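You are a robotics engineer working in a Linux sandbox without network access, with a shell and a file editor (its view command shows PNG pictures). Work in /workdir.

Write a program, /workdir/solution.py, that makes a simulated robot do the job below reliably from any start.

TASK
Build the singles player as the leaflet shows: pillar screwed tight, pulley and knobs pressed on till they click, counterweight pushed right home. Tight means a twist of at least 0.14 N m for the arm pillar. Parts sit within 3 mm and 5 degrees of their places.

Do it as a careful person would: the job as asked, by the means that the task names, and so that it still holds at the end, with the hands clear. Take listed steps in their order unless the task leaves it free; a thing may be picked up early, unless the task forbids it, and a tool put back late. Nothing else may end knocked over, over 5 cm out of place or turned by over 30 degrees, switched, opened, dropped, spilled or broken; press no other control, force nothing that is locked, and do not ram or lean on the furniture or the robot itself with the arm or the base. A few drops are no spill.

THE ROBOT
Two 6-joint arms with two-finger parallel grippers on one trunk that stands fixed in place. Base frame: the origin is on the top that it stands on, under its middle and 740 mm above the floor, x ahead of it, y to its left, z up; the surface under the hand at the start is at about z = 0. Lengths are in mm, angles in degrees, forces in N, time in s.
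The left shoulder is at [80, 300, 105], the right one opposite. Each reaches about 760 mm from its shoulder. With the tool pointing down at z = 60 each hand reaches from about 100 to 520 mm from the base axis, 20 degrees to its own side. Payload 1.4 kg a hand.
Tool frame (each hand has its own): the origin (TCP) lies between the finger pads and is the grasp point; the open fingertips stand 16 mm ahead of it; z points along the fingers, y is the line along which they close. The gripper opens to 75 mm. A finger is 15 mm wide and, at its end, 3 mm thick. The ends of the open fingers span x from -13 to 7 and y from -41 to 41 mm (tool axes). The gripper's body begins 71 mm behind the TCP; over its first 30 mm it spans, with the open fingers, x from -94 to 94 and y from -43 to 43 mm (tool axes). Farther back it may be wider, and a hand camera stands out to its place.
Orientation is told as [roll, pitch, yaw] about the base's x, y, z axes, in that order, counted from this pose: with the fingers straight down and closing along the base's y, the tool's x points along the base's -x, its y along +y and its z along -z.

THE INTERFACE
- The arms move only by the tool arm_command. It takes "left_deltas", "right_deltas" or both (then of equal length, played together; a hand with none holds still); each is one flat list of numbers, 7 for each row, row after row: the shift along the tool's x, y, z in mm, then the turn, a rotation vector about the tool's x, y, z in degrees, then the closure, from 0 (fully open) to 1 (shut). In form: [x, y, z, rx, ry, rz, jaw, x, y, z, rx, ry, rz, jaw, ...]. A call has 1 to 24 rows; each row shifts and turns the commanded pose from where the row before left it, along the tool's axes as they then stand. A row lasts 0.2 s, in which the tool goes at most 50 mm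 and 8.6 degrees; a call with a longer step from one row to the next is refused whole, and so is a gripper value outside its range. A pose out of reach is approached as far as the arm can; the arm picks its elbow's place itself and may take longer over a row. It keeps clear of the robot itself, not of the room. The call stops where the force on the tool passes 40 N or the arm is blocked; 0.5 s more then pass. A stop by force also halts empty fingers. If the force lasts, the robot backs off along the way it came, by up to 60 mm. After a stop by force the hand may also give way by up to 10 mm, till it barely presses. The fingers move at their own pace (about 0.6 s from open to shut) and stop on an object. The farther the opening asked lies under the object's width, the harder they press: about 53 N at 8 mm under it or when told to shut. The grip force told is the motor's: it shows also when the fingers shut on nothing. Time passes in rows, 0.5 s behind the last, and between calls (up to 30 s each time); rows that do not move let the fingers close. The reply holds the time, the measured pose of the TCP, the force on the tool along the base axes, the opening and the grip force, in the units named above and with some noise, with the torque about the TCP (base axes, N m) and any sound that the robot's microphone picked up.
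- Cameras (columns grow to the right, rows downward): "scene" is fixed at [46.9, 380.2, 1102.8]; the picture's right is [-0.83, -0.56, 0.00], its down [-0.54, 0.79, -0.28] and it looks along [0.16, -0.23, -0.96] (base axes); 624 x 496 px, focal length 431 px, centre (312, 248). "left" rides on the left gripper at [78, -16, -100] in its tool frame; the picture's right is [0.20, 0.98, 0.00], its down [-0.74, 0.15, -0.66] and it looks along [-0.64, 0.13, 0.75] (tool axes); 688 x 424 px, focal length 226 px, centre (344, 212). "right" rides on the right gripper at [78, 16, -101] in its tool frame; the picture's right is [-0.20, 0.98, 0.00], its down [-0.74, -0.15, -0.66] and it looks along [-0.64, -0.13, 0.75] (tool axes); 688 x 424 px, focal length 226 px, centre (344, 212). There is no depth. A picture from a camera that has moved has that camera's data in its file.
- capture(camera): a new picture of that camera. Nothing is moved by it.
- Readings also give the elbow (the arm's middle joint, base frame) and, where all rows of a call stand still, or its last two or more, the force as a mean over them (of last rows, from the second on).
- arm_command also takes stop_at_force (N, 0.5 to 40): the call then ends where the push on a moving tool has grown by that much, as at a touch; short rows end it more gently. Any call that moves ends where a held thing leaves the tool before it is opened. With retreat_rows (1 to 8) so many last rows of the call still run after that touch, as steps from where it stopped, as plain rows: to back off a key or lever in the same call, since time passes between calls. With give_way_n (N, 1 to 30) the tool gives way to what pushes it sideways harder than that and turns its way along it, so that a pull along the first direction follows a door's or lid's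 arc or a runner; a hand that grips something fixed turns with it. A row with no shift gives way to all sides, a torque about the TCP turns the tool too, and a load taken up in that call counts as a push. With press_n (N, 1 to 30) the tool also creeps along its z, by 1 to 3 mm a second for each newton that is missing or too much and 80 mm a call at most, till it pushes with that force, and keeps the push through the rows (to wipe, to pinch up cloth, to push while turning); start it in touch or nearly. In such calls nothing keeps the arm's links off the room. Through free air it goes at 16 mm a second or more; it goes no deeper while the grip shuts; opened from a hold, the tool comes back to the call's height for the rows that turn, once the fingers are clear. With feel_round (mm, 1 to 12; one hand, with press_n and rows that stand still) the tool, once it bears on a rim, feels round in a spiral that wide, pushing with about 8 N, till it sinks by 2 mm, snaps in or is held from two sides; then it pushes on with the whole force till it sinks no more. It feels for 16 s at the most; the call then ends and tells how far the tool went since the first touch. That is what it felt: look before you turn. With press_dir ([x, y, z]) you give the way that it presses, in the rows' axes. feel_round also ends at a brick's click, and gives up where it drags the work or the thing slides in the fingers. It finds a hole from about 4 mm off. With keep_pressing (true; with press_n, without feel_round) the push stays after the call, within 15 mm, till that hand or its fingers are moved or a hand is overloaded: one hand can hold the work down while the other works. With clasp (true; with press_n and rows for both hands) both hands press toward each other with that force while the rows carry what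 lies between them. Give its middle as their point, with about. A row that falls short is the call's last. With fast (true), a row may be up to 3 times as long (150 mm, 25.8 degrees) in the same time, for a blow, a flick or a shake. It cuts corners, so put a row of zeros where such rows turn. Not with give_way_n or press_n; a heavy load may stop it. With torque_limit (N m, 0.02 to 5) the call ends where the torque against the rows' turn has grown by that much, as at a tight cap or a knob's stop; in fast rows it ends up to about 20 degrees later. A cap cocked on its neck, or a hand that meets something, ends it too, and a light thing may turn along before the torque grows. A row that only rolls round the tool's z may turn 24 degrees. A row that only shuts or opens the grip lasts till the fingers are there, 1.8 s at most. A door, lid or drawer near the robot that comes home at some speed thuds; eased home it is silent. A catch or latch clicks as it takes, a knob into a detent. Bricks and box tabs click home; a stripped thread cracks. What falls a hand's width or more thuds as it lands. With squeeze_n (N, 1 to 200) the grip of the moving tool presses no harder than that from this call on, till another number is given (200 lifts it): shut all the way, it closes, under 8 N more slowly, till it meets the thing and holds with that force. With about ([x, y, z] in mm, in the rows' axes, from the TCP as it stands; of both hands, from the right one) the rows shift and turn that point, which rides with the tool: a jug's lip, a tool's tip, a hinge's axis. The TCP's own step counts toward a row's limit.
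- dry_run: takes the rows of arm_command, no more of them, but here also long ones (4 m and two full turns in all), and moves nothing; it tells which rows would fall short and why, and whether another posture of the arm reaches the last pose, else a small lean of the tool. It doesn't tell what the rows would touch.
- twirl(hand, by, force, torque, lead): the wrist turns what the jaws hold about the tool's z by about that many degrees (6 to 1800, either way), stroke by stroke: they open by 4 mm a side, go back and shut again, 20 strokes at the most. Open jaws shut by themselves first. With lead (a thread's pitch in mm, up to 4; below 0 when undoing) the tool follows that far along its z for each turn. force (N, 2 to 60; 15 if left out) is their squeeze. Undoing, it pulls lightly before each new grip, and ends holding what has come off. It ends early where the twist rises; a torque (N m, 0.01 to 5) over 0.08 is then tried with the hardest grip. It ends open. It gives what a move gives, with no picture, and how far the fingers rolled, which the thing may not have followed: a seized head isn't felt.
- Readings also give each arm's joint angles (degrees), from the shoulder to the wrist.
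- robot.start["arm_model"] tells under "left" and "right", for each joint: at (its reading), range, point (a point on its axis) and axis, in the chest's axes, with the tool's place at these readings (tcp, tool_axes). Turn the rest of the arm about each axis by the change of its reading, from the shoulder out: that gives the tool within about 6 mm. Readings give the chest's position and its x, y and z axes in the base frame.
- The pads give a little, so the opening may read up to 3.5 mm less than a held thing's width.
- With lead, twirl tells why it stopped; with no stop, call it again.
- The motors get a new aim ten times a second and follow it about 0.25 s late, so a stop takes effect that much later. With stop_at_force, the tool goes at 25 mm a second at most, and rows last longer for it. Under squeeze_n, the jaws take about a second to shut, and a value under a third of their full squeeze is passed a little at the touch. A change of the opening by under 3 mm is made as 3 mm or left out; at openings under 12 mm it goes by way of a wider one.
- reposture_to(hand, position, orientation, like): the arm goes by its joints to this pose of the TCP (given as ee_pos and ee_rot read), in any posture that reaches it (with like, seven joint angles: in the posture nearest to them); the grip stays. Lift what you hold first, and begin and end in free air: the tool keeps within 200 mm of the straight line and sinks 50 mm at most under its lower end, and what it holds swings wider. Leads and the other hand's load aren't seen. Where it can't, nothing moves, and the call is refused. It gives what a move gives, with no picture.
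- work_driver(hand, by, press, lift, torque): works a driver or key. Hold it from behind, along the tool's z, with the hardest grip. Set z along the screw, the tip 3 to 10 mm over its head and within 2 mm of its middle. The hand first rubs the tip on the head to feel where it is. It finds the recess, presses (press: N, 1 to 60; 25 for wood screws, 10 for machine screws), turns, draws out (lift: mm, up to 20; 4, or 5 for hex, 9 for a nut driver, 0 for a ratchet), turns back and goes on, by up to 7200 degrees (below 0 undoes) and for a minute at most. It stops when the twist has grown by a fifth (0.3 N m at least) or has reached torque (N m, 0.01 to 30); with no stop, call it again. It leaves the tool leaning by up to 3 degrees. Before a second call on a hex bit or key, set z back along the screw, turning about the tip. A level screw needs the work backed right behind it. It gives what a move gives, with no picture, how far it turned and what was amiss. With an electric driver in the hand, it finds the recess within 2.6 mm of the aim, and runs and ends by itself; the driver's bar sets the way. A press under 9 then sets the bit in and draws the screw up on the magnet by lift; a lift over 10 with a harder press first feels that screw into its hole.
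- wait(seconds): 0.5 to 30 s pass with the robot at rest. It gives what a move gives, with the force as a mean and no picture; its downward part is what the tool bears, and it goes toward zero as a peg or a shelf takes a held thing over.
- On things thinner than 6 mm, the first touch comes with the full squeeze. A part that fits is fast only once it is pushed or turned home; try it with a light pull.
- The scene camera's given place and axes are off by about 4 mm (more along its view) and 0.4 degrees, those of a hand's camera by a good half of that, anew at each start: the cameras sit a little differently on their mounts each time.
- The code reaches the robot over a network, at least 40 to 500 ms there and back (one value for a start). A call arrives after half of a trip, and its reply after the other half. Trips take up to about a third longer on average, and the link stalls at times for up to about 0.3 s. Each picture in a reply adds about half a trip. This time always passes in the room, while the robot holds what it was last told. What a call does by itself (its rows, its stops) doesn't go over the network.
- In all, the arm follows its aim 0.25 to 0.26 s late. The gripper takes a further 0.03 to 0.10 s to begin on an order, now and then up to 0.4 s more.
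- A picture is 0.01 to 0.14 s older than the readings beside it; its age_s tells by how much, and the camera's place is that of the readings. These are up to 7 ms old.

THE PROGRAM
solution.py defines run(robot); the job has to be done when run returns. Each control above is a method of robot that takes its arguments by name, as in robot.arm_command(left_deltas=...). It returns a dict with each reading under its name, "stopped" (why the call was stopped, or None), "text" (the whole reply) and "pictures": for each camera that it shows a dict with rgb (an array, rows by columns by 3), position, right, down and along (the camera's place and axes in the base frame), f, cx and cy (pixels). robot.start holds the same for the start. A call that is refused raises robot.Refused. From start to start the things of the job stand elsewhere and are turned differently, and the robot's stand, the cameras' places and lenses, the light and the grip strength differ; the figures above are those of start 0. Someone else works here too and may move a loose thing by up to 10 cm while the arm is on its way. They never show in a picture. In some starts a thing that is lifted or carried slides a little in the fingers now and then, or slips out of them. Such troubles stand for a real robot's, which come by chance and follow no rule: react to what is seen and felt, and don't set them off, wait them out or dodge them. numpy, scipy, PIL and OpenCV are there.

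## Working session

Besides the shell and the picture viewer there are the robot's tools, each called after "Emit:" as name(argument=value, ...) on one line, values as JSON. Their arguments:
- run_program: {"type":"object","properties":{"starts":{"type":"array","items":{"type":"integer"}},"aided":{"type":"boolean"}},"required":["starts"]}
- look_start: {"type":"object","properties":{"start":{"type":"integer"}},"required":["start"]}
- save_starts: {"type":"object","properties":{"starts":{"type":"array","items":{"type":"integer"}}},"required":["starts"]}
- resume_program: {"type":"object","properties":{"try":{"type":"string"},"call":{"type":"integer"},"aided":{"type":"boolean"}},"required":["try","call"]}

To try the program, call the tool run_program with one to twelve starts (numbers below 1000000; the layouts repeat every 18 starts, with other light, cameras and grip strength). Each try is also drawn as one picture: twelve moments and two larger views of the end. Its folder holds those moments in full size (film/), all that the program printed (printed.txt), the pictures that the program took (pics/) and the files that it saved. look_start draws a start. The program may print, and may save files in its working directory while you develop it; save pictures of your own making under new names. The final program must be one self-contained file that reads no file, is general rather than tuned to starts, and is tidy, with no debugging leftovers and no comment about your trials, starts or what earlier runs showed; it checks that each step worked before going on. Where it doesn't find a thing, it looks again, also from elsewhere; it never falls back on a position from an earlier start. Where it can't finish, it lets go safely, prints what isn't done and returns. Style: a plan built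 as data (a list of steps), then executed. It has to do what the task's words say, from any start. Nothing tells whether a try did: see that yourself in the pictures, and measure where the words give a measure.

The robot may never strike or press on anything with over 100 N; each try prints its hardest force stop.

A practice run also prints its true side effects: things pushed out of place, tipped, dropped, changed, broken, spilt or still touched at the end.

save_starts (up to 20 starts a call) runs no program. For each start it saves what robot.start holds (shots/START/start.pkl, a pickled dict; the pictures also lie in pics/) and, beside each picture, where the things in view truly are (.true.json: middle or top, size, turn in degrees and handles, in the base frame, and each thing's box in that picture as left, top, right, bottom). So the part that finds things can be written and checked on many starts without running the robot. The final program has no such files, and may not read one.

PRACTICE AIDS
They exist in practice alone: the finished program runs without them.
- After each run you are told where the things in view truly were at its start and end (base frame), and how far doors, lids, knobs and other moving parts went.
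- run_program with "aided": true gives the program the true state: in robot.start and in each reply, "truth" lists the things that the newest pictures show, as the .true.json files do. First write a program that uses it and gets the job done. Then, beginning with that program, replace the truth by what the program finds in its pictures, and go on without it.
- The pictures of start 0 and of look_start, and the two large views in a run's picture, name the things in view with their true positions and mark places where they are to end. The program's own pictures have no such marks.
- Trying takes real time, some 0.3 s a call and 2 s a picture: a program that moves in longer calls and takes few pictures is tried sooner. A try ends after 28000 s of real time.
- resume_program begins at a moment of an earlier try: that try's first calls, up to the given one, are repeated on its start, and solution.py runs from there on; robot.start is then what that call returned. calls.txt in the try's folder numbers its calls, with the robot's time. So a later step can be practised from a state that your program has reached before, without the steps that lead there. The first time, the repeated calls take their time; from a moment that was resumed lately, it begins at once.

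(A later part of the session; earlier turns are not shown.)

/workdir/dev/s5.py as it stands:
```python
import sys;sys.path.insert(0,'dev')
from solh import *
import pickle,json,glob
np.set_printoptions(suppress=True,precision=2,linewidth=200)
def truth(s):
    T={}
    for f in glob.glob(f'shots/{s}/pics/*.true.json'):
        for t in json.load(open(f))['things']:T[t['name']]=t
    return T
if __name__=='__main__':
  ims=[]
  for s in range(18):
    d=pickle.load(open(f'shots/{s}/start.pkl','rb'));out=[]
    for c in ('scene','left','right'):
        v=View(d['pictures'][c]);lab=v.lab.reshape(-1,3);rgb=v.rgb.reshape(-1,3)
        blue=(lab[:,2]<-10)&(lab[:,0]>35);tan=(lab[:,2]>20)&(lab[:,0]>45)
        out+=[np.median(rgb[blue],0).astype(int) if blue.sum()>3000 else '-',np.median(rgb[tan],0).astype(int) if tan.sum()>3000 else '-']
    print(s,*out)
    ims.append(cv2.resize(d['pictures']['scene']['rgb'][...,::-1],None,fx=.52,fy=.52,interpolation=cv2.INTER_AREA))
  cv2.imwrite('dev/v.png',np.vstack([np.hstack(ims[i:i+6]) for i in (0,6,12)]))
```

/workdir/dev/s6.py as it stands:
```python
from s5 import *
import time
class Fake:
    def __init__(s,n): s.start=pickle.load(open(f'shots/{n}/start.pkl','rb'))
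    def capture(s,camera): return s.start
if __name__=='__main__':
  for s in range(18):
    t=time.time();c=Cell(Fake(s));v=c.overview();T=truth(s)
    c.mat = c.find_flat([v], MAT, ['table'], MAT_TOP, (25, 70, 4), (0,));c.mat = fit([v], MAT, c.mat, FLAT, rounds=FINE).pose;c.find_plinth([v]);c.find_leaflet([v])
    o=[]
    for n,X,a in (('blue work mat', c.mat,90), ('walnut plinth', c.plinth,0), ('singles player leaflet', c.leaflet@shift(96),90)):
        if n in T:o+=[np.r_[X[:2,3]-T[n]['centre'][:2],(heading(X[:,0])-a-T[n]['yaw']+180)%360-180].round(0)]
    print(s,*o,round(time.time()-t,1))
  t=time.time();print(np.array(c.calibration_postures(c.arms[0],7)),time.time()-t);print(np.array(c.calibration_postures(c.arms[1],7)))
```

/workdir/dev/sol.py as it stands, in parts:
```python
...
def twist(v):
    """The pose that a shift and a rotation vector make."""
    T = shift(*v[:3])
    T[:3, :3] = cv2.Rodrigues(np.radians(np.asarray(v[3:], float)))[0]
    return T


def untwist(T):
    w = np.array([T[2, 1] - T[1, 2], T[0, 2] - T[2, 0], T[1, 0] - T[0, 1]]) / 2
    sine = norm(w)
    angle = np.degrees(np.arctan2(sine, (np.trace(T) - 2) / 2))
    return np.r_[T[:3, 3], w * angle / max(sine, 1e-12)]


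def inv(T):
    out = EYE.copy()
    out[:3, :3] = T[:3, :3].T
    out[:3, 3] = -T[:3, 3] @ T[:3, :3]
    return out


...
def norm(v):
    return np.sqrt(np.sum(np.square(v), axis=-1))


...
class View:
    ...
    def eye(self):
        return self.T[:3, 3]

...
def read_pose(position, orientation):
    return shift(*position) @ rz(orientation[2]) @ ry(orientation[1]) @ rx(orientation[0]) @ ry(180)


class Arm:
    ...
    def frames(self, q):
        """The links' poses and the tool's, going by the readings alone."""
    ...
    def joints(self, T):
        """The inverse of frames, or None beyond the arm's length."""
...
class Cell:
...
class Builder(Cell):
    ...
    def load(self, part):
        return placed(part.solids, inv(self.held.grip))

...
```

```bash
cd /workdir; grep -v "arm_command : stops so far" runs/011_start1/printed.txt | sed 's/ | stops so far.*//' | cut -c1-230 | head -75
```

```text
gauge [ 1.57 -0.13  0.    0.    0.   -0.11] [array([ 0.76,  0.19, -0.53,  1.72,  2.46, -0.96,  4.08, -2.56, -2.24, -0.05, -0.11, -0.15]), array([-0.07, -0.44, -0.  ,  0.49,  0.59,  0.64,  2.71,  0.8 , -1.28,  0.53,  0.21,  0.73])]
== checkpoint 39: built 0
[41 t128] bearing study support=0.8 n=204 
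[41 t128] bearing pick X=[112.3 418.7   6.8   0.3] planned=[113.9 415.6   5.    0. ]  TRUE [112.0, 415.0, 5.0] yaw -161.0 tilt 0
[43 t132] bearing grip miss=[ 0.6 -0.3 -0.5  0.5  0.4 -0.1] 
[44 t134] bearing width w=-1.9 
[46 t136] bearing held change=[ 0.7  0.5 -0.3 -0.  -0.  -0. ] support=0.79 n=132  TRUE [112.0, 416.0, 46.0] yaw -161.0 tilt 1
[48 t141] bearing held change=[-0.  -0.3 -0.  -0.  -0.   0. ] support=0.79 n=132  TRUE [323.0, 250.0, 108.0] yaw 175.0 tilt 0
[48 t141] bearing plinth change=[-0.9  0.7 -1.   0.4  0.2  0. ] support=0.73 
[50 t143] bearing held change=[ 0.1 -0.1 -0.2 -0.  -0.   0. ] support=0.8 n=131  TRUE [321.0, 251.0, 105.0] yaw 176.0 tilt 1
[50 t143] bearing plinth change=[-0.7  0.7 -0.6  0.4  0.2 -0. ] support=0.76 
[54 t149] bearing offer miss=[-0.2  0.2  0.5 -0.2  0.2 -0.2] 
[55 t151] bearing enter short=44.38 miss=[ -6.4   1.2 -43.9  -0.   -0.4  -0.2] f=[ 4.2 -1.9  3.9] 
   [56] arm_command press_n=8 feel_round=4 : the left tool went since the first touch: [-0.3, -0.2, -4.6]
[56 t168] bearing felt short=38.84 miss=[ -5.4   1.  -38.5   0.3  -2.9  -0.3] f=[-0.5 -0.9 10.3] 
[57 t171] bearing slid short=7.67 miss=[-1.3  1.3 -7.6  0.8 -3.6 -0.4] f=[-2.5 -1.2 18.5] 
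[58 t174] bearing pressed short=7.78 miss=[-1.5  1.3 -7.6  0.9 -3.3 -0.4] f=[-5.1 -0.9 10.6] 
[59 t176] bearing pressed short=7.48 miss=[-1.5  1.3 -7.3  0.9 -3.3 -0.5] f=[-3.7 -1.3 14.8] 
[60 t179] bearing pressed short=-2.35 miss=[-0.4  1.4  2.4  0.9 -3.4 -0.5] f=[-1.5 -1.2 25. ] 
[64 t183] bearing plinth change=[ 0.3  1.9 -0.7  0.4  0.4  0.2] support=0.77 
[64 t183] bearing check off=[-0.1 -0.1  1.1 -0.7 -0.3 -0. ] support=0.71 n=204  TRUE [322.0, 250.0, 52.0] yaw 176.0 tilt 3 rel [-37.77   4.63   6.  ] ft [46.0, 58.0] plinth [360.0, 252.0, 51.0] 10.0
== checkpoint 64: built 1
[66 t189] hub study support=0.7 n=507 
[66 t189] hub pick X=[146.4 541.8   8.5   0.9] planned=[150.1 536.5   5.    0. ]  TRUE [148.0, 536.0, 10.0] yaw 19.0 tilt 0
[73 t199] hub grip miss=[-0.8  0.7  0.9 -0.1 -1.  -0. ] 
[74 t200] hub width w=-2.7 
[76 t202] hub held change=[ 0.1  0.5 -0.1 -0.   0.2  0. ] support=0.72 n=445  TRUE [146.0, 536.0, 46.0] yaw 18.0 tilt 0
[78 t208] hub held change=[ 0.2  0.  -0.4 -0.   0.2  0. ] support=0.68 n=444  TRUE [301.0, 299.0, 106.0] yaw -50.0 tilt 13
[78 t208] hub plinth change=[-1.3  0.5  4.8  1.6 -2.   1.2] support=0.27 
[80 t212] hub held change=[ 0.  -0.  -0.  -0.   0.1  0. ] support=0.68 n=444  TRUE [316.0, 243.0, 106.0] yaw -51.0 tilt 1
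[80 t212] hub plinth change=[ 3.6 -0.4 -2.9  0.2  0.1  1. ] support=0.25 
[86 t220] hub offer miss=[ 0.6 -0.4  0.4 -0.1  0.5 -0.3] 
[87 t222] hub enter short=27.47 miss=[ -7.8  -0.3 -26.6   0.   -0.8  -0.1] f=[ 2.4 -1.1  1.1] 
[88 t225] hub slid short=-7.31 miss=[-9.   0.6  8.6  0.  -1.  -0.4] f=[ 0.7 -0.5  2.8] 
[89 t227] hub pressed short=-7.61 miss=[-9.   0.7  9.   0.  -1.  -0.4] f=[ 2.4 -0.6  7.8] 
[93 t231] hub plinth change=[ 7.3  0.3 -1.  -0.6  0.2  1.7] support=0.26 
[93 t231] hub check off=[ 4.8 -4.2 -8.5  0.9  0.4  0.2] support=0.59 n=508  TRUE [335.0, 249.0, 56.0] yaw -51.0 tilt 0 rel [ 0.98 -2.84 10.  ] ft [46.0, 66.0] plinth [335.0, 252.0, 51.0] -19.0
== checkpoint 93: built 2
[95 t236] pulley study support=0.85 n=135 
[95 t236] pulley pick X=[268.  604.1  13.3   1.1] planned=[271.2 595.3  16.    0. ]  TRUE [268.0, 597.0, 16.0] yaw -109.0 tilt 0
[102 t246] pulley grip miss=[-6.1 -1.1 -4.1 -0.4 -0.6  0.2] 
[103 t248] pulley width w=-1.4 
[105 t250] pulley held change=[-0.4  1.  -1.5 -0.  -0.   0. ] support=0.89 n=75  TRUE [267.0, 597.0, 57.0] yaw -109.0 tilt 1
[107 t254] pulley held change=[ 0.3 -0.1 -0.4 -0.  -0.   0. ] support=0.79 n=78  TRUE [256.0, 291.0, 79.0] yaw -170.0 tilt 1
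[107 t254] pulley plinth change=[ 6.1  2.2 -4.2 -2.6 -0.5 -1.8] support=0.29 
[109 t256] pulley held change=[ 0.4 -0.  -0.6 -0.  -0.   0. ] support=0.78 n=81  TRUE [267.0, 294.0, 71.0] yaw -170.0 tilt 2
[109 t256] pulley plinth change=[ 2.8  5.  -2.8 -2.4 -0.6 -0.3] support=0.29 
[111 t260] pulley offer miss=[ 0.3  0.6 -0.3  0.3 -0.5 -0.3] 
[112 t262] pulley enter short=4.61 miss=[-0.8 -0.4 -4.5  0.4 -0.1 -0.2] f=[0.  0.9 1. ] 
[113 t263] pulley slid short=-0.98 miss=[-0.9 -0.8  1.1  0.7  0.  -0.2] f=[0.3 1.4 4.3] 
[114 t265] pulley pressed short=-1.29 miss=[-0.9 -0.8  1.4  0.7 -0.1 -0.2] f=[1.  0.9 8.7] 
[115 t268] pulley pressed short=-2.08 miss=[-0.6 -1.1  2.2  0.6 -0.  -0.6] f=[-0.7  2.5 16.3] 
[116 t270] pulley pressed short=-3.28 miss=[ 0.  -1.4  3.3  0.3 -0.1 -1. ] f=[-1.1  2.4 26.6] 
[120 t280] pulley plinth change=[ 0.1  2.  -0.2 -3.8 -2.7  1.3] support=0.3 
[120 t280] pulley check off=[-0.4 -1.2 -3.   2.1  0.4 -0. ] support=0.75 n=135  TRUE [264.0, 291.0, 54.0] yaw -167.0 tilt 0 rel [-81.59  10.74   8.  ] ft [46.0, 62.0] plinth [337.0, 253.0, 51.0] -20.0
== checkpoint 120: built 3
[122 t286] wheel study support=0.83 n=223 
[122 t286] wheel pick X=[143.3 -58.1  11.6   1.1] planned=[147.  -55.5   8.5   0. ]  TRUE [146.0, -56.0, 9.0] yaw -134.0 tilt 0
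[126 t292] wheel grip miss=[-1.1 -0.   0.6  0.7  0.1  0. ] 
[127 t293] wheel width w=-0.7 
[129 t295] wheel held change=[-0.1  0.3  0.4 -0.   0.   0. ] support=0.82 n=152  TRUE [144.0, -53.0, 46.0] yaw -134.0 tilt 0
[131 t301] wheel held change=[ 0.8 -0.1 -1.   0.  -0.  -0. ] support=0.82 n=155  TRUE [284.0, 276.0, 100.0] yaw -80.0 tilt 4
[131 t301] wheel plinth change=[-0.7  1.3 -3.1 -1.4 -0.1  1.6] support=0.33 
[133 t304] wheel held change=[ 0.1 -0.  -0.2  0.  -0.  -0. ] support=0.79 n=156  TRUE [285.0, 278.0, 68.0] yaw -80.0 tilt 2
[133 t304] wheel plinth change=[ 2.  -0.9 -1.9 -3.2 -1.8 -0.9] support=0.33 
[139 t312] wheel offer miss=[ 3.3 -0.4 -1.  -0.1  1.2 -0.2] 
[140 t314] wheel enter short=11.97 miss=[  3.1  -0.7 -12.5   0.1   1.4   0. ] f=[0.  1.  7.5] 
[141 t316] wheel slid short=10.88 miss=[  3.6  -1.  -11.4   0.    1.5  -0.1] f=[-0.9  1.1 18.5] 
[142 t318] wheel pressed short=11.38 miss=[  3.4  -1.  -11.9   0.    1.5  -0.1] f=[-1.5  0.6  9.4] 
[143 t321] wheel pressed short=10.97 miss=[  3.4  -1.  -11.5   0.    1.5  -0.1] f=[-0.2  2.  15.9] 
[144 t323] wheel pressed short=8.29 miss=[ 4.2 -1.3 -8.9 -0.4  1.3 -0.1] f=[-2.8  3.4 25. ] 
[148 t327] wheel plinth change=[ 2.1 -0.2  3.4  1.1  3.1  0.4] support=0.35 
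[148 t327] wheel check off=[-5.4  2.4  5.5 -2.2 -3.6 -0. ] support=0.75 n=224  TRUE [284.0, 277.0, 64.0] yaw -80.0 tilt 6 rel [-58.01   4.43  18.  ] ft [53.0, 75.0] plinth [337.0, 253.0, 51.0] -20.0
== checkpoint 148: built 4
[150 t334] platter study support=0.79 n=1023 
```

```bash
cd /workdir; grep -v "arm_command : stops so far" runs/011_start2/printed.txt | sed 's/ | stops so far.*//' | cut -c1-230 | head -62
```

```text
gauge [ 1.61  3.12  0.    0.    0.   -0.03] [array([ 0.53,  0.46, -0.4 ,  0.02,  3.56, -1.72, -1.41, -5.79,  0.62,  0.14, -0.07,  0.39]), array([ 0.16, -0.37,  0.18, -0.68,  0.81,  0.99, -0.27, -0.69,  1.59,  0.59,  0.04,  0.39])]
== checkpoint 36: built 0
[39 t118] bearing study support=0.69 n=203 
[39 t118] bearing pick X=[64.  74.5  7.9  0.4] planned=[67.2 70.5  5.   0. ]  TRUE [64.0, 72.0, 5.0] yaw -5.0 tilt 0
[46 t126] bearing grip miss=[ 0.9  0.1 -0.9 -0.5  0.1  0.2] 
[47 t127] bearing width w=-1.1 
[49 t129] bearing held change=[ 0.1 -0.4  0.3  0.   0.1 -0. ] support=0.71 n=138  TRUE [64.0, 74.0, 42.0] yaw -5.0 tilt 1
[51 t134] bearing held change=[ 1.  0. -1.  0. -0. -0.] support=0.68 n=138  TRUE [293.0, -153.0, 109.0] yaw -105.0 tilt 1
[51 t134] bearing plinth change=[ 0.5  0.   0.1 -0.5  0.1 -0.2] support=0.75 
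[53 t136] bearing held change=[ 0.2 -0.1  0.3 -0.   0.   0. ] support=0.68 n=135  TRUE [293.0, -154.0, 103.0] yaw -110.0 tilt 1
[53 t136] bearing plinth change=[-0.2 -0.3  0.3 -0.6  0.4 -0.2] support=0.76 
[55 t139] bearing offer miss=[ 0.3  0.3 -0.4  0.2 -0.5  0.2] 
[56 t141] bearing enter short=42.76 miss=[ -5.9  -0.2 -42.4  -0.2  -0.4  -0.2] f=[0.1 0.6 5.4] 
[57 t144] bearing slid short=23.48 miss=[ -3.8   1.7 -23.2  -0.3  -2.5  -0.4] f=[-1.5 -2.5 20.1] 
[58 t146] bearing pressed short=23.95 miss=[ -3.9   1.5 -23.6  -0.3  -2.1  -0.4] f=[-3.8 -2.4 10. ] 
[59 t149] bearing pressed short=23.75 miss=[ -3.9   1.5 -23.4  -0.3  -2.1  -0.4] f=[-1.7 -2.5 15.2] 
[60 t151] bearing pressed short=7.47 miss=[-1.6  1.5 -7.3 -0.3 -2.3 -0.4] f=[-0.8 -1.4 20.4] 
[64 t155] bearing plinth change=[-0.8 -0.6 -0.  -0.6  0.2 -0. ] support=0.74 
[64 t155] bearing check off=[-0.2  0.2 10.1 -0.2  0.5  0. ] support=0.56 n=203  TRUE [295.0, -152.0, 62.0] yaw -110.0 tilt 4 rel [-38.   5.  16.] ft [55.0, 68.0] plinth [290.0, -190.0, 51.0] -90.0
== checkpoint 64: built 1
[67 t163] hub study support=0.58 n=508 
[67 t163] hub pick X=[  41.5 -157.8    7.3    0.8] planned=[  43.1 -160.5    5.     0. ]  TRUE [40.0, -159.0, 10.0] yaw 174.0 tilt 0
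[69 t167] hub grip miss=[ 0.4  0.1 -0.1  0.2  0.6  0.1] 
[70 t168] hub width w=-2.7 
[72 t170] hub held change=[ 0.5 -0.4 -1.  -0.1 -0.1  0. ] support=0.59 n=443  TRUE [40.0, -157.0, 52.0] yaw 174.0 tilt 0
[74 t175] hub held change=[ 0.4  0.1 -0.7 -0.1 -0.1  0. ] support=0.57 n=445  TRUE [295.0, -155.0, 113.0] yaw 136.0 tilt 1
[74 t175] hub plinth change=[-0.2 -0.5 -0.2 -0.6  0.2 -0.1] support=0.69 
[76 t176] hub held change=[-0.1 -0.   0.1 -0.1 -0.1  0. ] support=0.52 n=444  TRUE [296.0, -154.0, 107.0] yaw 136.0 tilt 0
[76 t176] hub plinth change=[-1.4 -1.4 -0.4 -0.6  0.3  0.2] support=0.7 
[80 t181] hub offer miss=[ 0.5 -0.3 -0.1 -0.5 -0.6  0.4] 
[81 t183] hub enter short=28.83 miss=[ -3.3  -0.5 -28.6  -0.1   0.5   0.2] f=[ 0.9 -0.4  1.6] 
[82 t185] hub slid short=10.76 miss=[ -1.2  -0.7 -10.7  -0.1   0.1   0.3] f=[ 2.   0.4 12.3] 
   [83] arm_command press_n=6 : stops so far: 1, the hardest at 48 N
[83 t187] hub pressed short=10.86 miss=[ -1.1  -1.  -10.8  -0.1   0.1   0.3] f=[-0.5  0.6  9.9] 
   [84] arm_command press_n=14 : stops so far: 1, the hardest at 48 N
[84 t190] hub pressed short=10.4 miss=[ -1.   -0.9 -10.4  -0.1  -0.5   0.3] f=[ 1.1  0.8 15.4] 
   [85] arm_command press_n=26 : stops so far: 1, the hardest at 48 N
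[85 t192] hub pressed short=-0.26 miss=[ 0.4 -0.3  0.2 -0.1 -1.3  0.3] f=[ 0.3 -0.4 21.9] 
[89 t196] hub plinth change=[-0.2 -0.3 -0.  -0.6  0.2 -0.2] support=0.74 
[89 t196] hub check off=[-0.1 -0.1  0.9  1.   1.2  0. ] support=0.44 n=506  TRUE [295.0, -152.0, 66.0] yaw 135.0 tilt 2 rel [-38.   5.  20.] ft [56.0, 77.0] plinth [290.0, -190.0, 51.0] -90.0
== checkpoint 89: built 2
[91 t201] pulley study support=0.81 n=135 
[91 t201] pulley pick X=[159.9 128.9  12.1   1.3] planned=[160.3 122.5  16.    0. ]  TRUE [157.0, 124.0, 16.0] yaw -91.0 tilt 0
[98 t209] pulley grip miss=[-0.6 -1.1 -5.8 -0.4 -0.6  0.1] 
[99 t210] pulley width w=-1.4 
[101 t212] pulley held change=[-0.3 -0.9 -0.3  0.  -0.  -0. ] support=0.82 n=58  TRUE [156.0, 126.0, 54.0] yaw -90.0 tilt 0
[103 t216] pulley held change=[ 1.  -0.1 -1.4  0.  -0.  -0. ] support=0.72 n=58  TRUE [343.0, -105.0, 78.0] yaw -135.0 tilt 1
[103 t216] pulley plinth change=[ 0.5 -0.5  0.2 -0.6  0.3 -0.2] support=0.55 
[105 t217] pulley held change=[ 0.4  0.2 -0.7 -0.  -0.   0. ] support=0.76 n=58  TRUE [341.0, -104.0, 78.0] yaw -135.0 tilt 1
[105 t217] pulley plinth change=[ 0.1 -0.9 -0.3 -0.7  0.2 -0.2] support=0.56 
[106 t219] pulley offer miss=[-0.1 -0.4  0.6 -0.2 -0.   0.1] 
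[107 t221] pulley enter short=7.58 miss=[-1.9  0.5 -7.4 -0.1  0.1 -0.1] f=[5.8 3.5 6.3] 
[108 t222] pulley slid short=7.19 miss=[-1.9  0.3 -7.  -0.1 -0.1 -0.1] f=[3.6 1.5 9.4] 
   [109] arm_command press_n=6 : stops so far: 2, the hardest at 59 N
[109 t224] pulley pressed short=7.19 miss=[-1.9  0.3 -7.  -0.1 -0.1 -0.1] f=[3.3 1.2 8.3] 
   [110] arm_command press_n=14 : stops so far: 2, the hardest at 59 N
[110 t227] pulley pressed short=6.65 miss=[-1.6  0.4 -6.5 -0.1 -0.9  0. ] f=[ 3.8  1.8 14.4] 
   [111] arm_command press_n=26 : stops so far: 2, the hardest at 59 N
[111 t229] pulley pressed short=5.48 miss=[-1.   0.6 -5.4 -0.3 -2.7 -0. ] f=[-0.1 -1.7 23.6] 
[115 t233] pulley plinth change=[-1.2 -1.8 -0.  -0.7  0.1  0.1] support=0.53 
[115 t233] pulley check off=[-0.2  0.2  0.6 -0.5 -0.2  0. ] support=0.26 n=135  TRUE [318.0, -89.0, 54.0] yaw 125.0 tilt 87 rel [-101.   28.    8.] ft [43.0, 65.0] plinth [290.0, -190.0, 51.0] -90.0
== checkpoint 115: built 3
```

```bash
cd /workdir; python3 - <<'EOF'
import pickle,numpy as np
for f,h in (('011_start1','left'),('011_start2','right')):
    d=pickle.load(open(f'runs/{f}/data.pkl','rb'));last=None;st=''
    for i,(n,k,r,p) in enumerate(d['log']):
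        T={t['name']:t for t in r.get('truth') or []}
        pl=T.get('walnut plinth');pl=pl and (pl['centre'][:2],pl['yaw'])
        s=[l for l in r['text'].split('\n') if 'stops so far' in l]
        if (pl and pl!=last) or r['stopped'] or (s and s!=st): print(f,i+1,n,r.get('t'),r['stopped'],pl,s,r.get(h+'_ee_pos'),r.get(h+'_force'))
        last=pl or last; st=s or st
d=pickle.load(open(f'runs/011_start2/data.pkl','rb'));print(d['log'][82][2]['text'])
EOF
ls runs/011_start1/film
```

```text
011_start1 1 arm_command 5.3 None ([360.0, 252.0], 10.0) [] [195.1, 462.1, 235.7] [2.4, -0.1, 1.6]
011_start1 65 arm_command 189.3 None ([300.0, 406.0], -39.0) [] [148.7, 546.4, 53.1] [0.8, -0.5, 1.7]
011_start1 77 arm_command 207.9 None ([335.0, 253.0], -20.0) [] [301.1, 292.1, 110.6] [-4.9, 9.7, 4.0]
011_start1 78 capture None None ([335.0, 253.0], -19.0) [] None None
011_start1 79 arm_command 211.7 None ([335.0, 252.0], -19.0) [] [315.9, 239.4, 113.2] [-1.7, 0.4, -1.1]
011_start1 119 arm_command 279.7 None ([337.0, 253.0], -20.0) [] [273.5, 288.8, 89.9] [0.7, 0.2, -2.3]
011_start1 146 arm_command 325.2 stopped in row 1 (left hand): the force on the tool passed its limit at 62 N (the readings are from after the stop); the commanded pose is now the measured one ([337.0, 253.0], -20.0) ['stops so far: 1, the hardest at 62 N'] [285.5, 273.4, 64.5] [0.7, -0.5, 1.5]
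011_start2 1 arm_command 5.2 None ([290.0, -190.0], -90.0) [] [188.9, -629.9, 116.2] [-0.3, -0.1, -0.2]
011_start2 62 arm_command 152.9 stopped in row 1 (right hand): the force on the tool passed its limit at 48 N (the readings are from after the stop); the commanded pose is now the measured one ([290.0, -190.0], -90.0) ['stops so far: 1, the hardest at 48 N'] [295.8, -151.9, 62.7] [-0.6, -0.8, 0.9]
011_start2 87 arm_command 193.9 stopped in row 1 (right hand): the force on the tool passed its limit at 59 N (the readings are from after the stop); the commanded pose is now the measured one ([290.0, -190.0], -90.0) ['stops so far: 2, the hardest at 59 N'] [293.9, -153.2, 62.5] [-0.2, -0.8, -0.1]
011_start2 116 arm_command 238.6 None ([305.0, -234.0], -105.0) ['stops so far: 2, the hardest at 59 N'] [184.1, -446.5, 52.4] [0.5, 1.1, 3.0]
t: 187.4
left_ee_pos: [195.4, 464.7, 236.7]
left_ee_rot: [0.1, -29.6, 50.3]
left_force: [0.3, 0.2, 0.1]
left_mean force: [0.0, -0.18, 0.1]
left_torque: [-0.01, -0.03, -0.03]
left_width: 75.1
left_grasp_force: 0.0
left_joint angles: [-50.6, -24.2, 0.0, 99.2, 75.4, 90.0, -0.3]
left_elbow: [3.9, 232.0, 346.0]
right_ee_pos: [294.6, -153.0, 82.7]
right_ee_rot: [1.2, -6.3, 30.7]
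right_force: [-0.5, 0.6, 9.9]
right_mean force: [0.72, 0.26, 9.36]
right_torque: [0.01, 0.05, 0.01]
right_width: 49.3
right_grasp_force: 60.2
right_joint angles: [31.3, 5.5, 0.0, 107.8, 60.4, 88.9, 0.6]
right_elbow: [98.9, -276.0, 368.1]
right joints allow a turn about the tool's z of: [120.0, -120.0]
chest position: [-0.1, 0.1, 105.0]
chest axes: [[1.0, 0.0, 0.0001], [0.0, 1.0, 0.0], [-0.0001, 0.0, 1.0]]
stops so far: 1, the hardest at 48 N
00_0s.png
01_11s.png
02_36s.png
03_70s.png
04_93s.png
05_128s.png
06_168s.png
07_200s.png
08_237s.png
09_293s.png
10_350s.png
11_406s.png
```

```bash
cd /workdir; cat > dev/lg.py <<'EOF'
import pickle,sys,numpy as np
np.set_printoptions(suppress=True,precision=1,linewidth=200)
d=pickle.load(open(f'/workdir/runs/{sys.argv[1]}/data.pkl','rb'));h=sys.argv[2]
for i in range(int(sys.argv[3]),int(sys.argv[4])+1):
    n,k,r,p=d['log'][i-1-d['n0']]
    if n=='capture': continue
    rows=np.reshape(k.get(h+'_deltas',np.zeros(7)),(-1,7))
    print(i,n[:7],len(rows),rows[:,:6].sum(0),round(75*(1-rows[-1,6])),{a:b for a,b in k.items() if 'deltas' not in a and a!='press_dir'},r['t'],r[h+'_ee_pos'],r[h+'_ee_rot'],r[h+'_force'],r[h+'_width'],r[h+'_grasp_force'],(r['stopped'] or '')[:60])
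EOF
python3 dev/lg.py 011_start1 left 54 64;python3 dev/lg.py 011_start1 left 87 93; python3 dev/lg.py 011_start2 right 56 64; python3 dev/lg.py 011_start2 right 82 89;python3 dev/lg.py 011_start2 right 108 115
```

```text
54 arm_com 1 [ 0.1 -0.8 -0.9  0.  -0.1  0.2] 0 {} 148.6 [321.2, 248.3, 114.3] [-2.2, -8.0, -2.9] [0.6, 0.9, -1.5] 25.7 49.9 
55 arm_com 6 [ 2.2  2.1 11.1  0.6  0.1  0.1] 0 {} 150.7 [321.6, 249.4, 108.7] [-2.4, -8.6, -2.9] [4.2, -1.9, 3.9] 25.7 49.8 
56 arm_com 3 [0. 0. 0. 0. 0. 0.] 0 {'press_n': 8, 'feel_round': 4} 168.1 [321.2, 249.3, 103.4] [-2.8, -11.1, -2.8] [-0.5, -0.9, 10.3] 25.7 50.2 
57 arm_com 12 [ 9.5  4.9 42.8 -0.2  0.6 -0. ] 0 {} 171.4 [320.9, 249.8, 72.4] [-3.3, -11.8, -2.7] [-2.5, -1.2, 18.5] 25.7 50.4 
58 arm_com 8 [0. 0. 0. 0. 0. 0.] 0 {'press_n': 6} 173.8 [321.1, 249.8, 72.5] [-3.4, -11.5, -2.7] [-5.1, -0.9, 10.6] 25.7 49.6 
59 arm_com 8 [0. 0. 0. 0. 0. 0.] 0 {'press_n': 14} 176.3 [321.1, 249.8, 72.2] [-3.4, -11.5, -2.6] [-3.7, -1.3, 14.8] 25.7 50.4 
60 arm_com 8 [0. 0. 0. 0. 0. 0.] 0 {'press_n': 26} 178.7 [321.2, 249.9, 62.4] [-3.4, -11.6, -2.6] [-1.5, -1.2, 25.0] 25.7 50.0 
61 arm_com 1 [0. 0. 0. 0. 0. 0.] 0 {} 179.8 [321.2, 249.9, 62.4] [-3.4, -11.6, -2.6] [-1.3, -0.4, 24.4] 25.7 49.4 
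62 arm_com 1 [0. 0. 0. 0. 0. 0.] 39 {} 181.1 [320.2, 244.7, 62.4] [-4.5, -11.9, -3.0] [-1.8, -2.4, 24.4] 38.5 0.1 
63 arm_com 5 [-11.3  -3.  -46.9   0.1  -1.4   0.1] 39 {} 183.0 [315.9, 250.1, 75.9] [-3.2, -9.7, -2.9] [-4.6, 0.6, -2.5] 38.9 0.1 
87 arm_com 6 [-0.5  2.8 13.9  0.1 -1.7  0.4] 0 {} 222.0 [330.0, 247.2, 98.4] [-2.6, -9.7, -3.9] [2.4, -1.1, 1.1] 49.3 49.6 
88 arm_com 9 [ 1.3  1.6 38.8 -0.1  0.6 -0. ] 0 {} 224.7 [335.9, 247.8, 63.7] [-2.6, -9.9, -3.6] [0.7, -0.5, 2.8] 49.3 49.9 
89 arm_com 8 [0. 0. 0. 0. 0. 0.] 0 {'press_n': 6} 227.1 [336.0, 247.9, 63.4] [-2.6, -9.9, -3.6] [2.4, -0.6, 7.8] 49.3 50.0 
90 arm_com 1 [0. 0. 0. 0. 0. 0.] 0 {} 228.2 [336.0, 247.9, 63.4] [-2.6, -9.9, -3.6] [2.0, -1.4, 7.9] 49.3 49.9 
91 arm_com 1 [0. 0. 0. 0. 0. 0.] 63 {} 229.4 [335.8, 250.2, 63.5] [-2.2, -10.0, -4.0] [2.2, 1.1, 8.6] 63.2 0.1 
92 arm_com 5 [-23.9  -4.4 -75.5   0.4  -4.8   0.1] 63 {} 231.3 [342.8, 248.5, 125.5] [-2.6, -13.3, -4.0] [1.2, 0.7, -0.7] 63.4 0.1 
56 arm_com 6 [ 4.2 -0.6 17.6 -0.9  2.2 -0.2] 0 {} 140.7 [295.7, -153.5, 107.2] [1.5, -7.1, 31.0] [0.1, 0.6, 5.4] 25.8 59.8 
57 arm_com 13 [ 5.2  1.7 41.7 -0.1 -0.4 -0. ] 0 {} 144.0 [295.1, -151.5, 87.8] [1.5, -9.3, 31.2] [-1.5, -2.5, 20.1] 25.8 60.0 
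58 arm_com 8 [0. 0. 0. 0. 0. 0.] 0 {'press_n': 6} 146.3 [295.2, -151.7, 88.3] [1.5, -8.9, 31.2] [-3.8, -2.4, 10.0] 25.8 59.9 
59 arm_com 8 [0. 0. 0. 0. 0. 0.] 0 {'press_n': 14} 148.7 [295.2, -151.6, 88.1] [1.5, -8.9, 31.2] [-1.7, -2.5, 15.2] 25.8 59.8 
60 arm_com 8 [0. 0. 0. 0. 0. 0.] 0 {'press_n': 26} 151.0 [294.9, -151.6, 71.8] [1.5, -9.1, 31.2] [-0.8, -1.4, 20.4] 25.8 59.6 
61 arm_com 1 [0. 0. 0. 0. 0. 0.] 0 {} 151.9 [294.9, -151.6, 71.8] [1.5, -9.1, 31.2] [-1.4, -2.9, 19.8] 25.8 60.4 
62 arm_com 1 [0. 0. 0. 0. 0. 0.] 39 {} 152.9 [295.8, -151.9, 62.7] [1.5, -8.8, 31.2] [-0.6, -0.8, 0.9] 38.8 0.2 stopped in row 1 (right hand): the force on the tool passed 
63 arm_com 5 [ -8.2   1.2 -47.5  -0.   -0.9  -0. ] 39 {} 154.7 [295.3, -152.3, 103.3] [1.5, -9.0, 31.1] [0.4, -1.4, -1.9] 38.8 0.0 
82 arm_com 9 [ 3.9 -0.6 31.7  0.   0.5  0.5] 0 {} 185.1 [294.5, -152.7, 82.6] [1.2, -6.3, 30.7] [2.0, 0.4, 12.3] 49.3 60.1 
83 arm_com 8 [0. 0. 0. 0. 0. 0.] 0 {'press_n': 6} 187.4 [294.6, -153.0, 82.7] [1.2, -6.3, 30.7] [-0.5, 0.6, 9.9] 49.3 60.2 
84 arm_com 8 [0. 0. 0. 0. 0. 0.] 0 {'press_n': 14} 189.8 [294.5, -153.0, 82.2] [1.2, -6.9, 30.7] [1.1, 0.8, 15.4] 49.3 59.7 
85 arm_com 8 [0. 0. 0. 0. 0. 0.] 0 {'press_n': 26} 192.1 [294.1, -152.4, 71.5] [1.2, -7.7, 30.7] [0.3, -0.4, 21.9] 49.3 59.8 
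86 arm_com 1 [0. 0. 0. 0. 0. 0.] 0 {} 193.0 [294.1, -152.5, 71.5] [1.2, -7.7, 30.7] [-0.1, -1.2, 22.5] 49.3 59.8 
87 arm_com 1 [0. 0. 0. 0. 0. 0.] 63 {} 193.9 [293.9, -153.2, 62.5] [1.1, -7.3, 30.7] [-0.2, -0.8, -0.1] 63.2 0.1 stopped in row 1 (right hand): the force on the tool passed 
88 arm_com 5 [ -7.2   0.9 -48.5  -0.   -1.   -0. ] 63 {} 195.7 [294.8, -153.6, 104.0] [1.2, -7.6, 30.5] [-0.4, -0.4, -2.0] 63.2 0.1 
108 arm_com 4 [-0.2 -0.1  7.   0.   0.1  0. ] 0 {} 222.2 [345.7, -103.0, 75.7] [1.3, -6.7, 30.3] [3.6, 1.5, 9.4] 14.6 60.0 
109 arm_com 8 [0. 0. 0. 0. 0. 0.] 0 {'press_n': 6} 224.5 [345.7, -103.0, 75.7] [1.3, -6.7, 30.3] [3.3, 1.2, 8.3] 14.6 59.9 
110 arm_com 8 [0. 0. 0. 0. 0. 0.] 0 {'press_n': 14} 226.9 [345.5, -103.0, 75.1] [1.3, -7.5, 30.2] [3.8, 1.8, 14.4] 14.6 60.6 
111 arm_com 8 [0. 0. 0. 0. 0. 0.] 0 {'press_n': 26} 229.2 [345.0, -103.0, 73.8] [1.5, -9.3, 30.2] [-0.1, -1.7, 23.6] 14.6 60.0 
112 arm_com 1 [0. 0. 0. 0. 0. 0.] 0 {} 230.1 [345.0, -103.0, 73.8] [1.5, -9.3, 30.2] [-0.7, -1.0, 23.8] 14.6 59.9 
113 arm_com 1 [0. 0. 0. 0. 0. 0.] 27 {} 231.2 [346.5, -101.8, 61.4] [1.3, -8.2, 30.3] [-0.3, 0.5, 18.1] 26.5 0.0 
114 arm_com 5 [ -8.1   1.1 -36.1   0.    0.2   0. ] 27 {} 233.0 [346.8, -100.8, 65.1] [1.1, -6.1, 30.4] [-4.3, -3.5, -1.4] 26.5 0.0 
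```

```bash
cd /workdir; cat > dev/k1.py <<'EOF'
from s6 import *
c=Cell(Fake(0))
D=[]
for f in ('008_start0','008_start2','008_start6','009_start6','010_start1','010_start2','011_start1','011_start2'):
    d=pickle.load(open(f'runs/{f}/data.pkl','rb'))
    for arm in c.arms:
        h=arm.name;r=d['start'];aim=read_pose(r[h+'_ee_pos'],r[h+'_ee_rot']);ok=True
        for n,k,r,p in d['log']:
            if h+'_deltas' not in k: continue
            if 'press_n' in k: ok=False
            for row in np.reshape(k[h+'_deltas'],(-1,7)): aim=aim@twist(row[:6])
            T=read_pose(r[h+'_ee_pos'],r[h+'_ee_rot'])
            if r['stopped']: aim=T;ok=True;continue
            if not ok: continue
            q=arm.joints(T);qc=arm.joints(aim)
            if qc is None: continue
            J=np.array([np.r_[(arm.frames(q+e*.01)[-1][:3,3]-T[:3,3])/1000/np.radians(.01),untwist(arm.frames(q+e*.01)[-1]@inv(T))[3:]/.01] for e in np.eye(6)])
            D.append(np.r_[qc-q,-J@np.r_[r[h+'_force'],r[h+'_torque']],q,r[h+'_force']])
D=np.array(D);print(len(D))
for j in range(6):
    x,y=D[:,j],D[:,6+j];a=np.polyfit(x,y,1);print(j,a.round(4),'res',np.std(y-np.polyval(a,x)).round(3),'x range',x.min().round(2),x.max().round(2),np.corrcoef(x,y)[0,1].round(2))
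print(D[norm(D[:,-3:])>8][:,list(range(12))+[18,19,20]])
EOF
python3 dev/k1.py
```

```text
575
0 [0.49 0.04] res 0.359 x range -0.85 1.35 0.36
1 [0.24 0.04] res 0.647 x range -1.93 3.42 0.22
2 [1.44 0.13] res 0.866 x range -1.82 3.17 0.7
3 [ 0.04 -0.01] res 0.785 x range -3.84 8.78 0.04
4 [ 0.   -0.02] res 0.171 x range -1.59 1.16 0.01
5 [ 0.14 -0.01] res 0.124 x range -0.96 1.7 0.4
[[ -0.27  -0.89   0.75  -0.47  -0.35   0.26   0.95   0.79   2.54   1.91   0.22   0.1    9.5    0.9    3.8 ]
 [  0.2    0.79  -0.33   0.01  -0.27  -0.54  -0.19  -1.07  -2.69  -2.35  -0.    -0.39  -5.7    7.9   -2.6 ]
 [  0.04   0.79  -0.44   0.19  -0.33  -0.54  -0.05  -2.05  -3.76  -2.91  -0.13  -0.39  -6.1   10.5   -5.  ]
 [ -0.34  -0.82   0.55  -0.55  -0.21   0.07  -1.35   0.75   2.13   1.41   0.45   0.36   2.5    7.3    2.4 ]
 [  0.16   0.67  -1.25   0.84  -0.06  -0.42   0.48  -1.6   -3.13  -2.08   0.02  -0.43  -8.9   -1.1   -4.9 ]
 [ -0.36   0.56  -0.71  -0.18  -0.57   0.26  -1.02  -0.75  -2.6   -1.76   0.13   0.1   -5.6    4.3   -5.2 ]
 [ -0.21  -1.04   0.78  -0.81   0.52  -0.32  -1.23   1.25   3.07   2.24   0.29  -0.45   7.1   -6.7    3.4 ]
 [  0.27   0.73  -0.93   0.39  -0.59  -0.32  -0.03  -1.44  -2.78  -1.88  -0.29   0.32  -8.     0.6   -4.2 ]
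 [ -0.21   0.03  -0.31   0.19   0.46  -0.85   1.26  -0.92  -2.32  -1.25   0.33  -0.43  -5.    -4.3   -5.5 ]
 [ -0.06  -0.75   0.38  -0.65  -0.38  -0.17   0.2    1.04   2.68   2.02   0.05  -0.41   8.6   -0.3    2.6 ]
 [  0.48   0.53  -0.39   0.16  -0.49  -0.35   0.32  -1.32  -2.77  -1.7   -0.12  -0.07  -6.5   -3.    -4.6 ]
 [  0.21   0.67  -0.49   0.27   0.3    0.65   0.71  -0.8   -2.38  -1.69   0.19  -0.31  -6.8   -3.4   -3.  ]
 [ -0.36   0.75  -0.26  -0.01  -0.86   0.34  -2.04  -0.86  -2.43  -1.79  -0.46   0.57 -10.2    0.2   -4.7 ]
 [  0.22  -0.56   0.18  -0.69   0.79  -0.07  -0.8    1.05   2.56   2.16   0.21  -0.34   4.3    7.6    3.2 ]
 [  0.28   0.78  -0.73   0.18  -0.28  -0.26   0.6   -1.22  -2.66  -1.8    0.04  -0.4   -7.6   -1.4   -3.9 ]
 [  0.2   -0.33   0.31  -0.44  -0.04  -0.23  -0.48   0.8    2.62   2.04  -0.05   0.33   8.5    2.1    2.2 ]
 [ -0.39  -0.26   0.06  -0.1   -0.22  -0.39   0.11   0.63   2.53   1.88   0.04  -0.14   7.8   -1.4    3.8 ]
 [ -0.01   0.34  -0.29   0.09  -0.58   0.93  -2.48  -0.66  -2.15  -1.83  -0.13   0.55  -6.    -8.1   -4.7 ]
 [  0.37   0.1   -0.17  -0.33   0.69   0.55   0.21  -1.39  -2.12  -1.74  -0.1    0.06  -2.2   -1.1   -8.2 ]
 [ -0.47  -0.39   0.09   0.5   -0.48   0.06   0.03   0.89   2.63   2.1   -0.02   0.37   3.2    7.     4.7 ]
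 [  0.17   0.72  -0.64   0.08   0.59   0.41   0.59  -1.43  -3.15  -2.67  -0.1    0.56  -7.1   -7.5   -5.  ]
 [ -0.3    0.46  -1.07   0.37   0.44   0.42  -0.05  -1.96  -3.79  -3.     0.04   0.46  -9.    -8.4   -4.1 ]
 [  0.22   0.82  -0.82  -0.55   0.45  -0.13   1.55  -0.61  -2.22  -1.55  -0.5   -0.32  -3.     7.2   -2.1 ]
 [  0.12   0.49  -0.21   0.25   0.56   0.34   0.5   -1.23  -2.4   -1.95  -0.12   0.38  -5.    -5.4   -4.  ]
 [ -0.2    3.42   3.17  -3.73  -0.24   0.07   0.31   5.     4.06  -0.86  -0.15   0.09  -1.5   -2.5   20.1 ]
 [  0.25   1.27   2.3   -2.56   0.43   0.26   0.18   3.14   3.33   0.19  -0.11   0.04   2.     0.4   12.3 ]
 [  0.34  -0.46  -0.04   0.22   0.21   0.23   0.41   1.15   2.33   1.8   -0.16  -0.     2.7    7.5    2.4 ]
 [  0.21   2.16  -0.07  -1.21  -0.3    0.26   0.02   1.64  -0.66  -1.72  -0.07   0.11  -1.4   -7.     5.1 ]
 [  0.07   2.79   0.11  -1.8   -0.61   0.14  -0.07   1.47  -1.51  -2.55  -0.07   0.02  -2.5  -10.     5.4 ]
 [  0.07   2.5    0.03  -3.29  -1.59   0.04   0.28   3.33   1.69  -0.38  -0.25   0.05   0.4   -1.1    8.4 ]
 [  0.29   0.4    1.14  -0.87   0.35   0.23   0.12   2.18   3.26   1.47   0.01   0.01   5.8    3.5    6.3 ]
 [  0.31   1.09   1.71  -1.87   0.34   0.26   0.25   3.07   3.15   0.67  -0.05   0.04   3.6    1.5    9.4 ]]
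```

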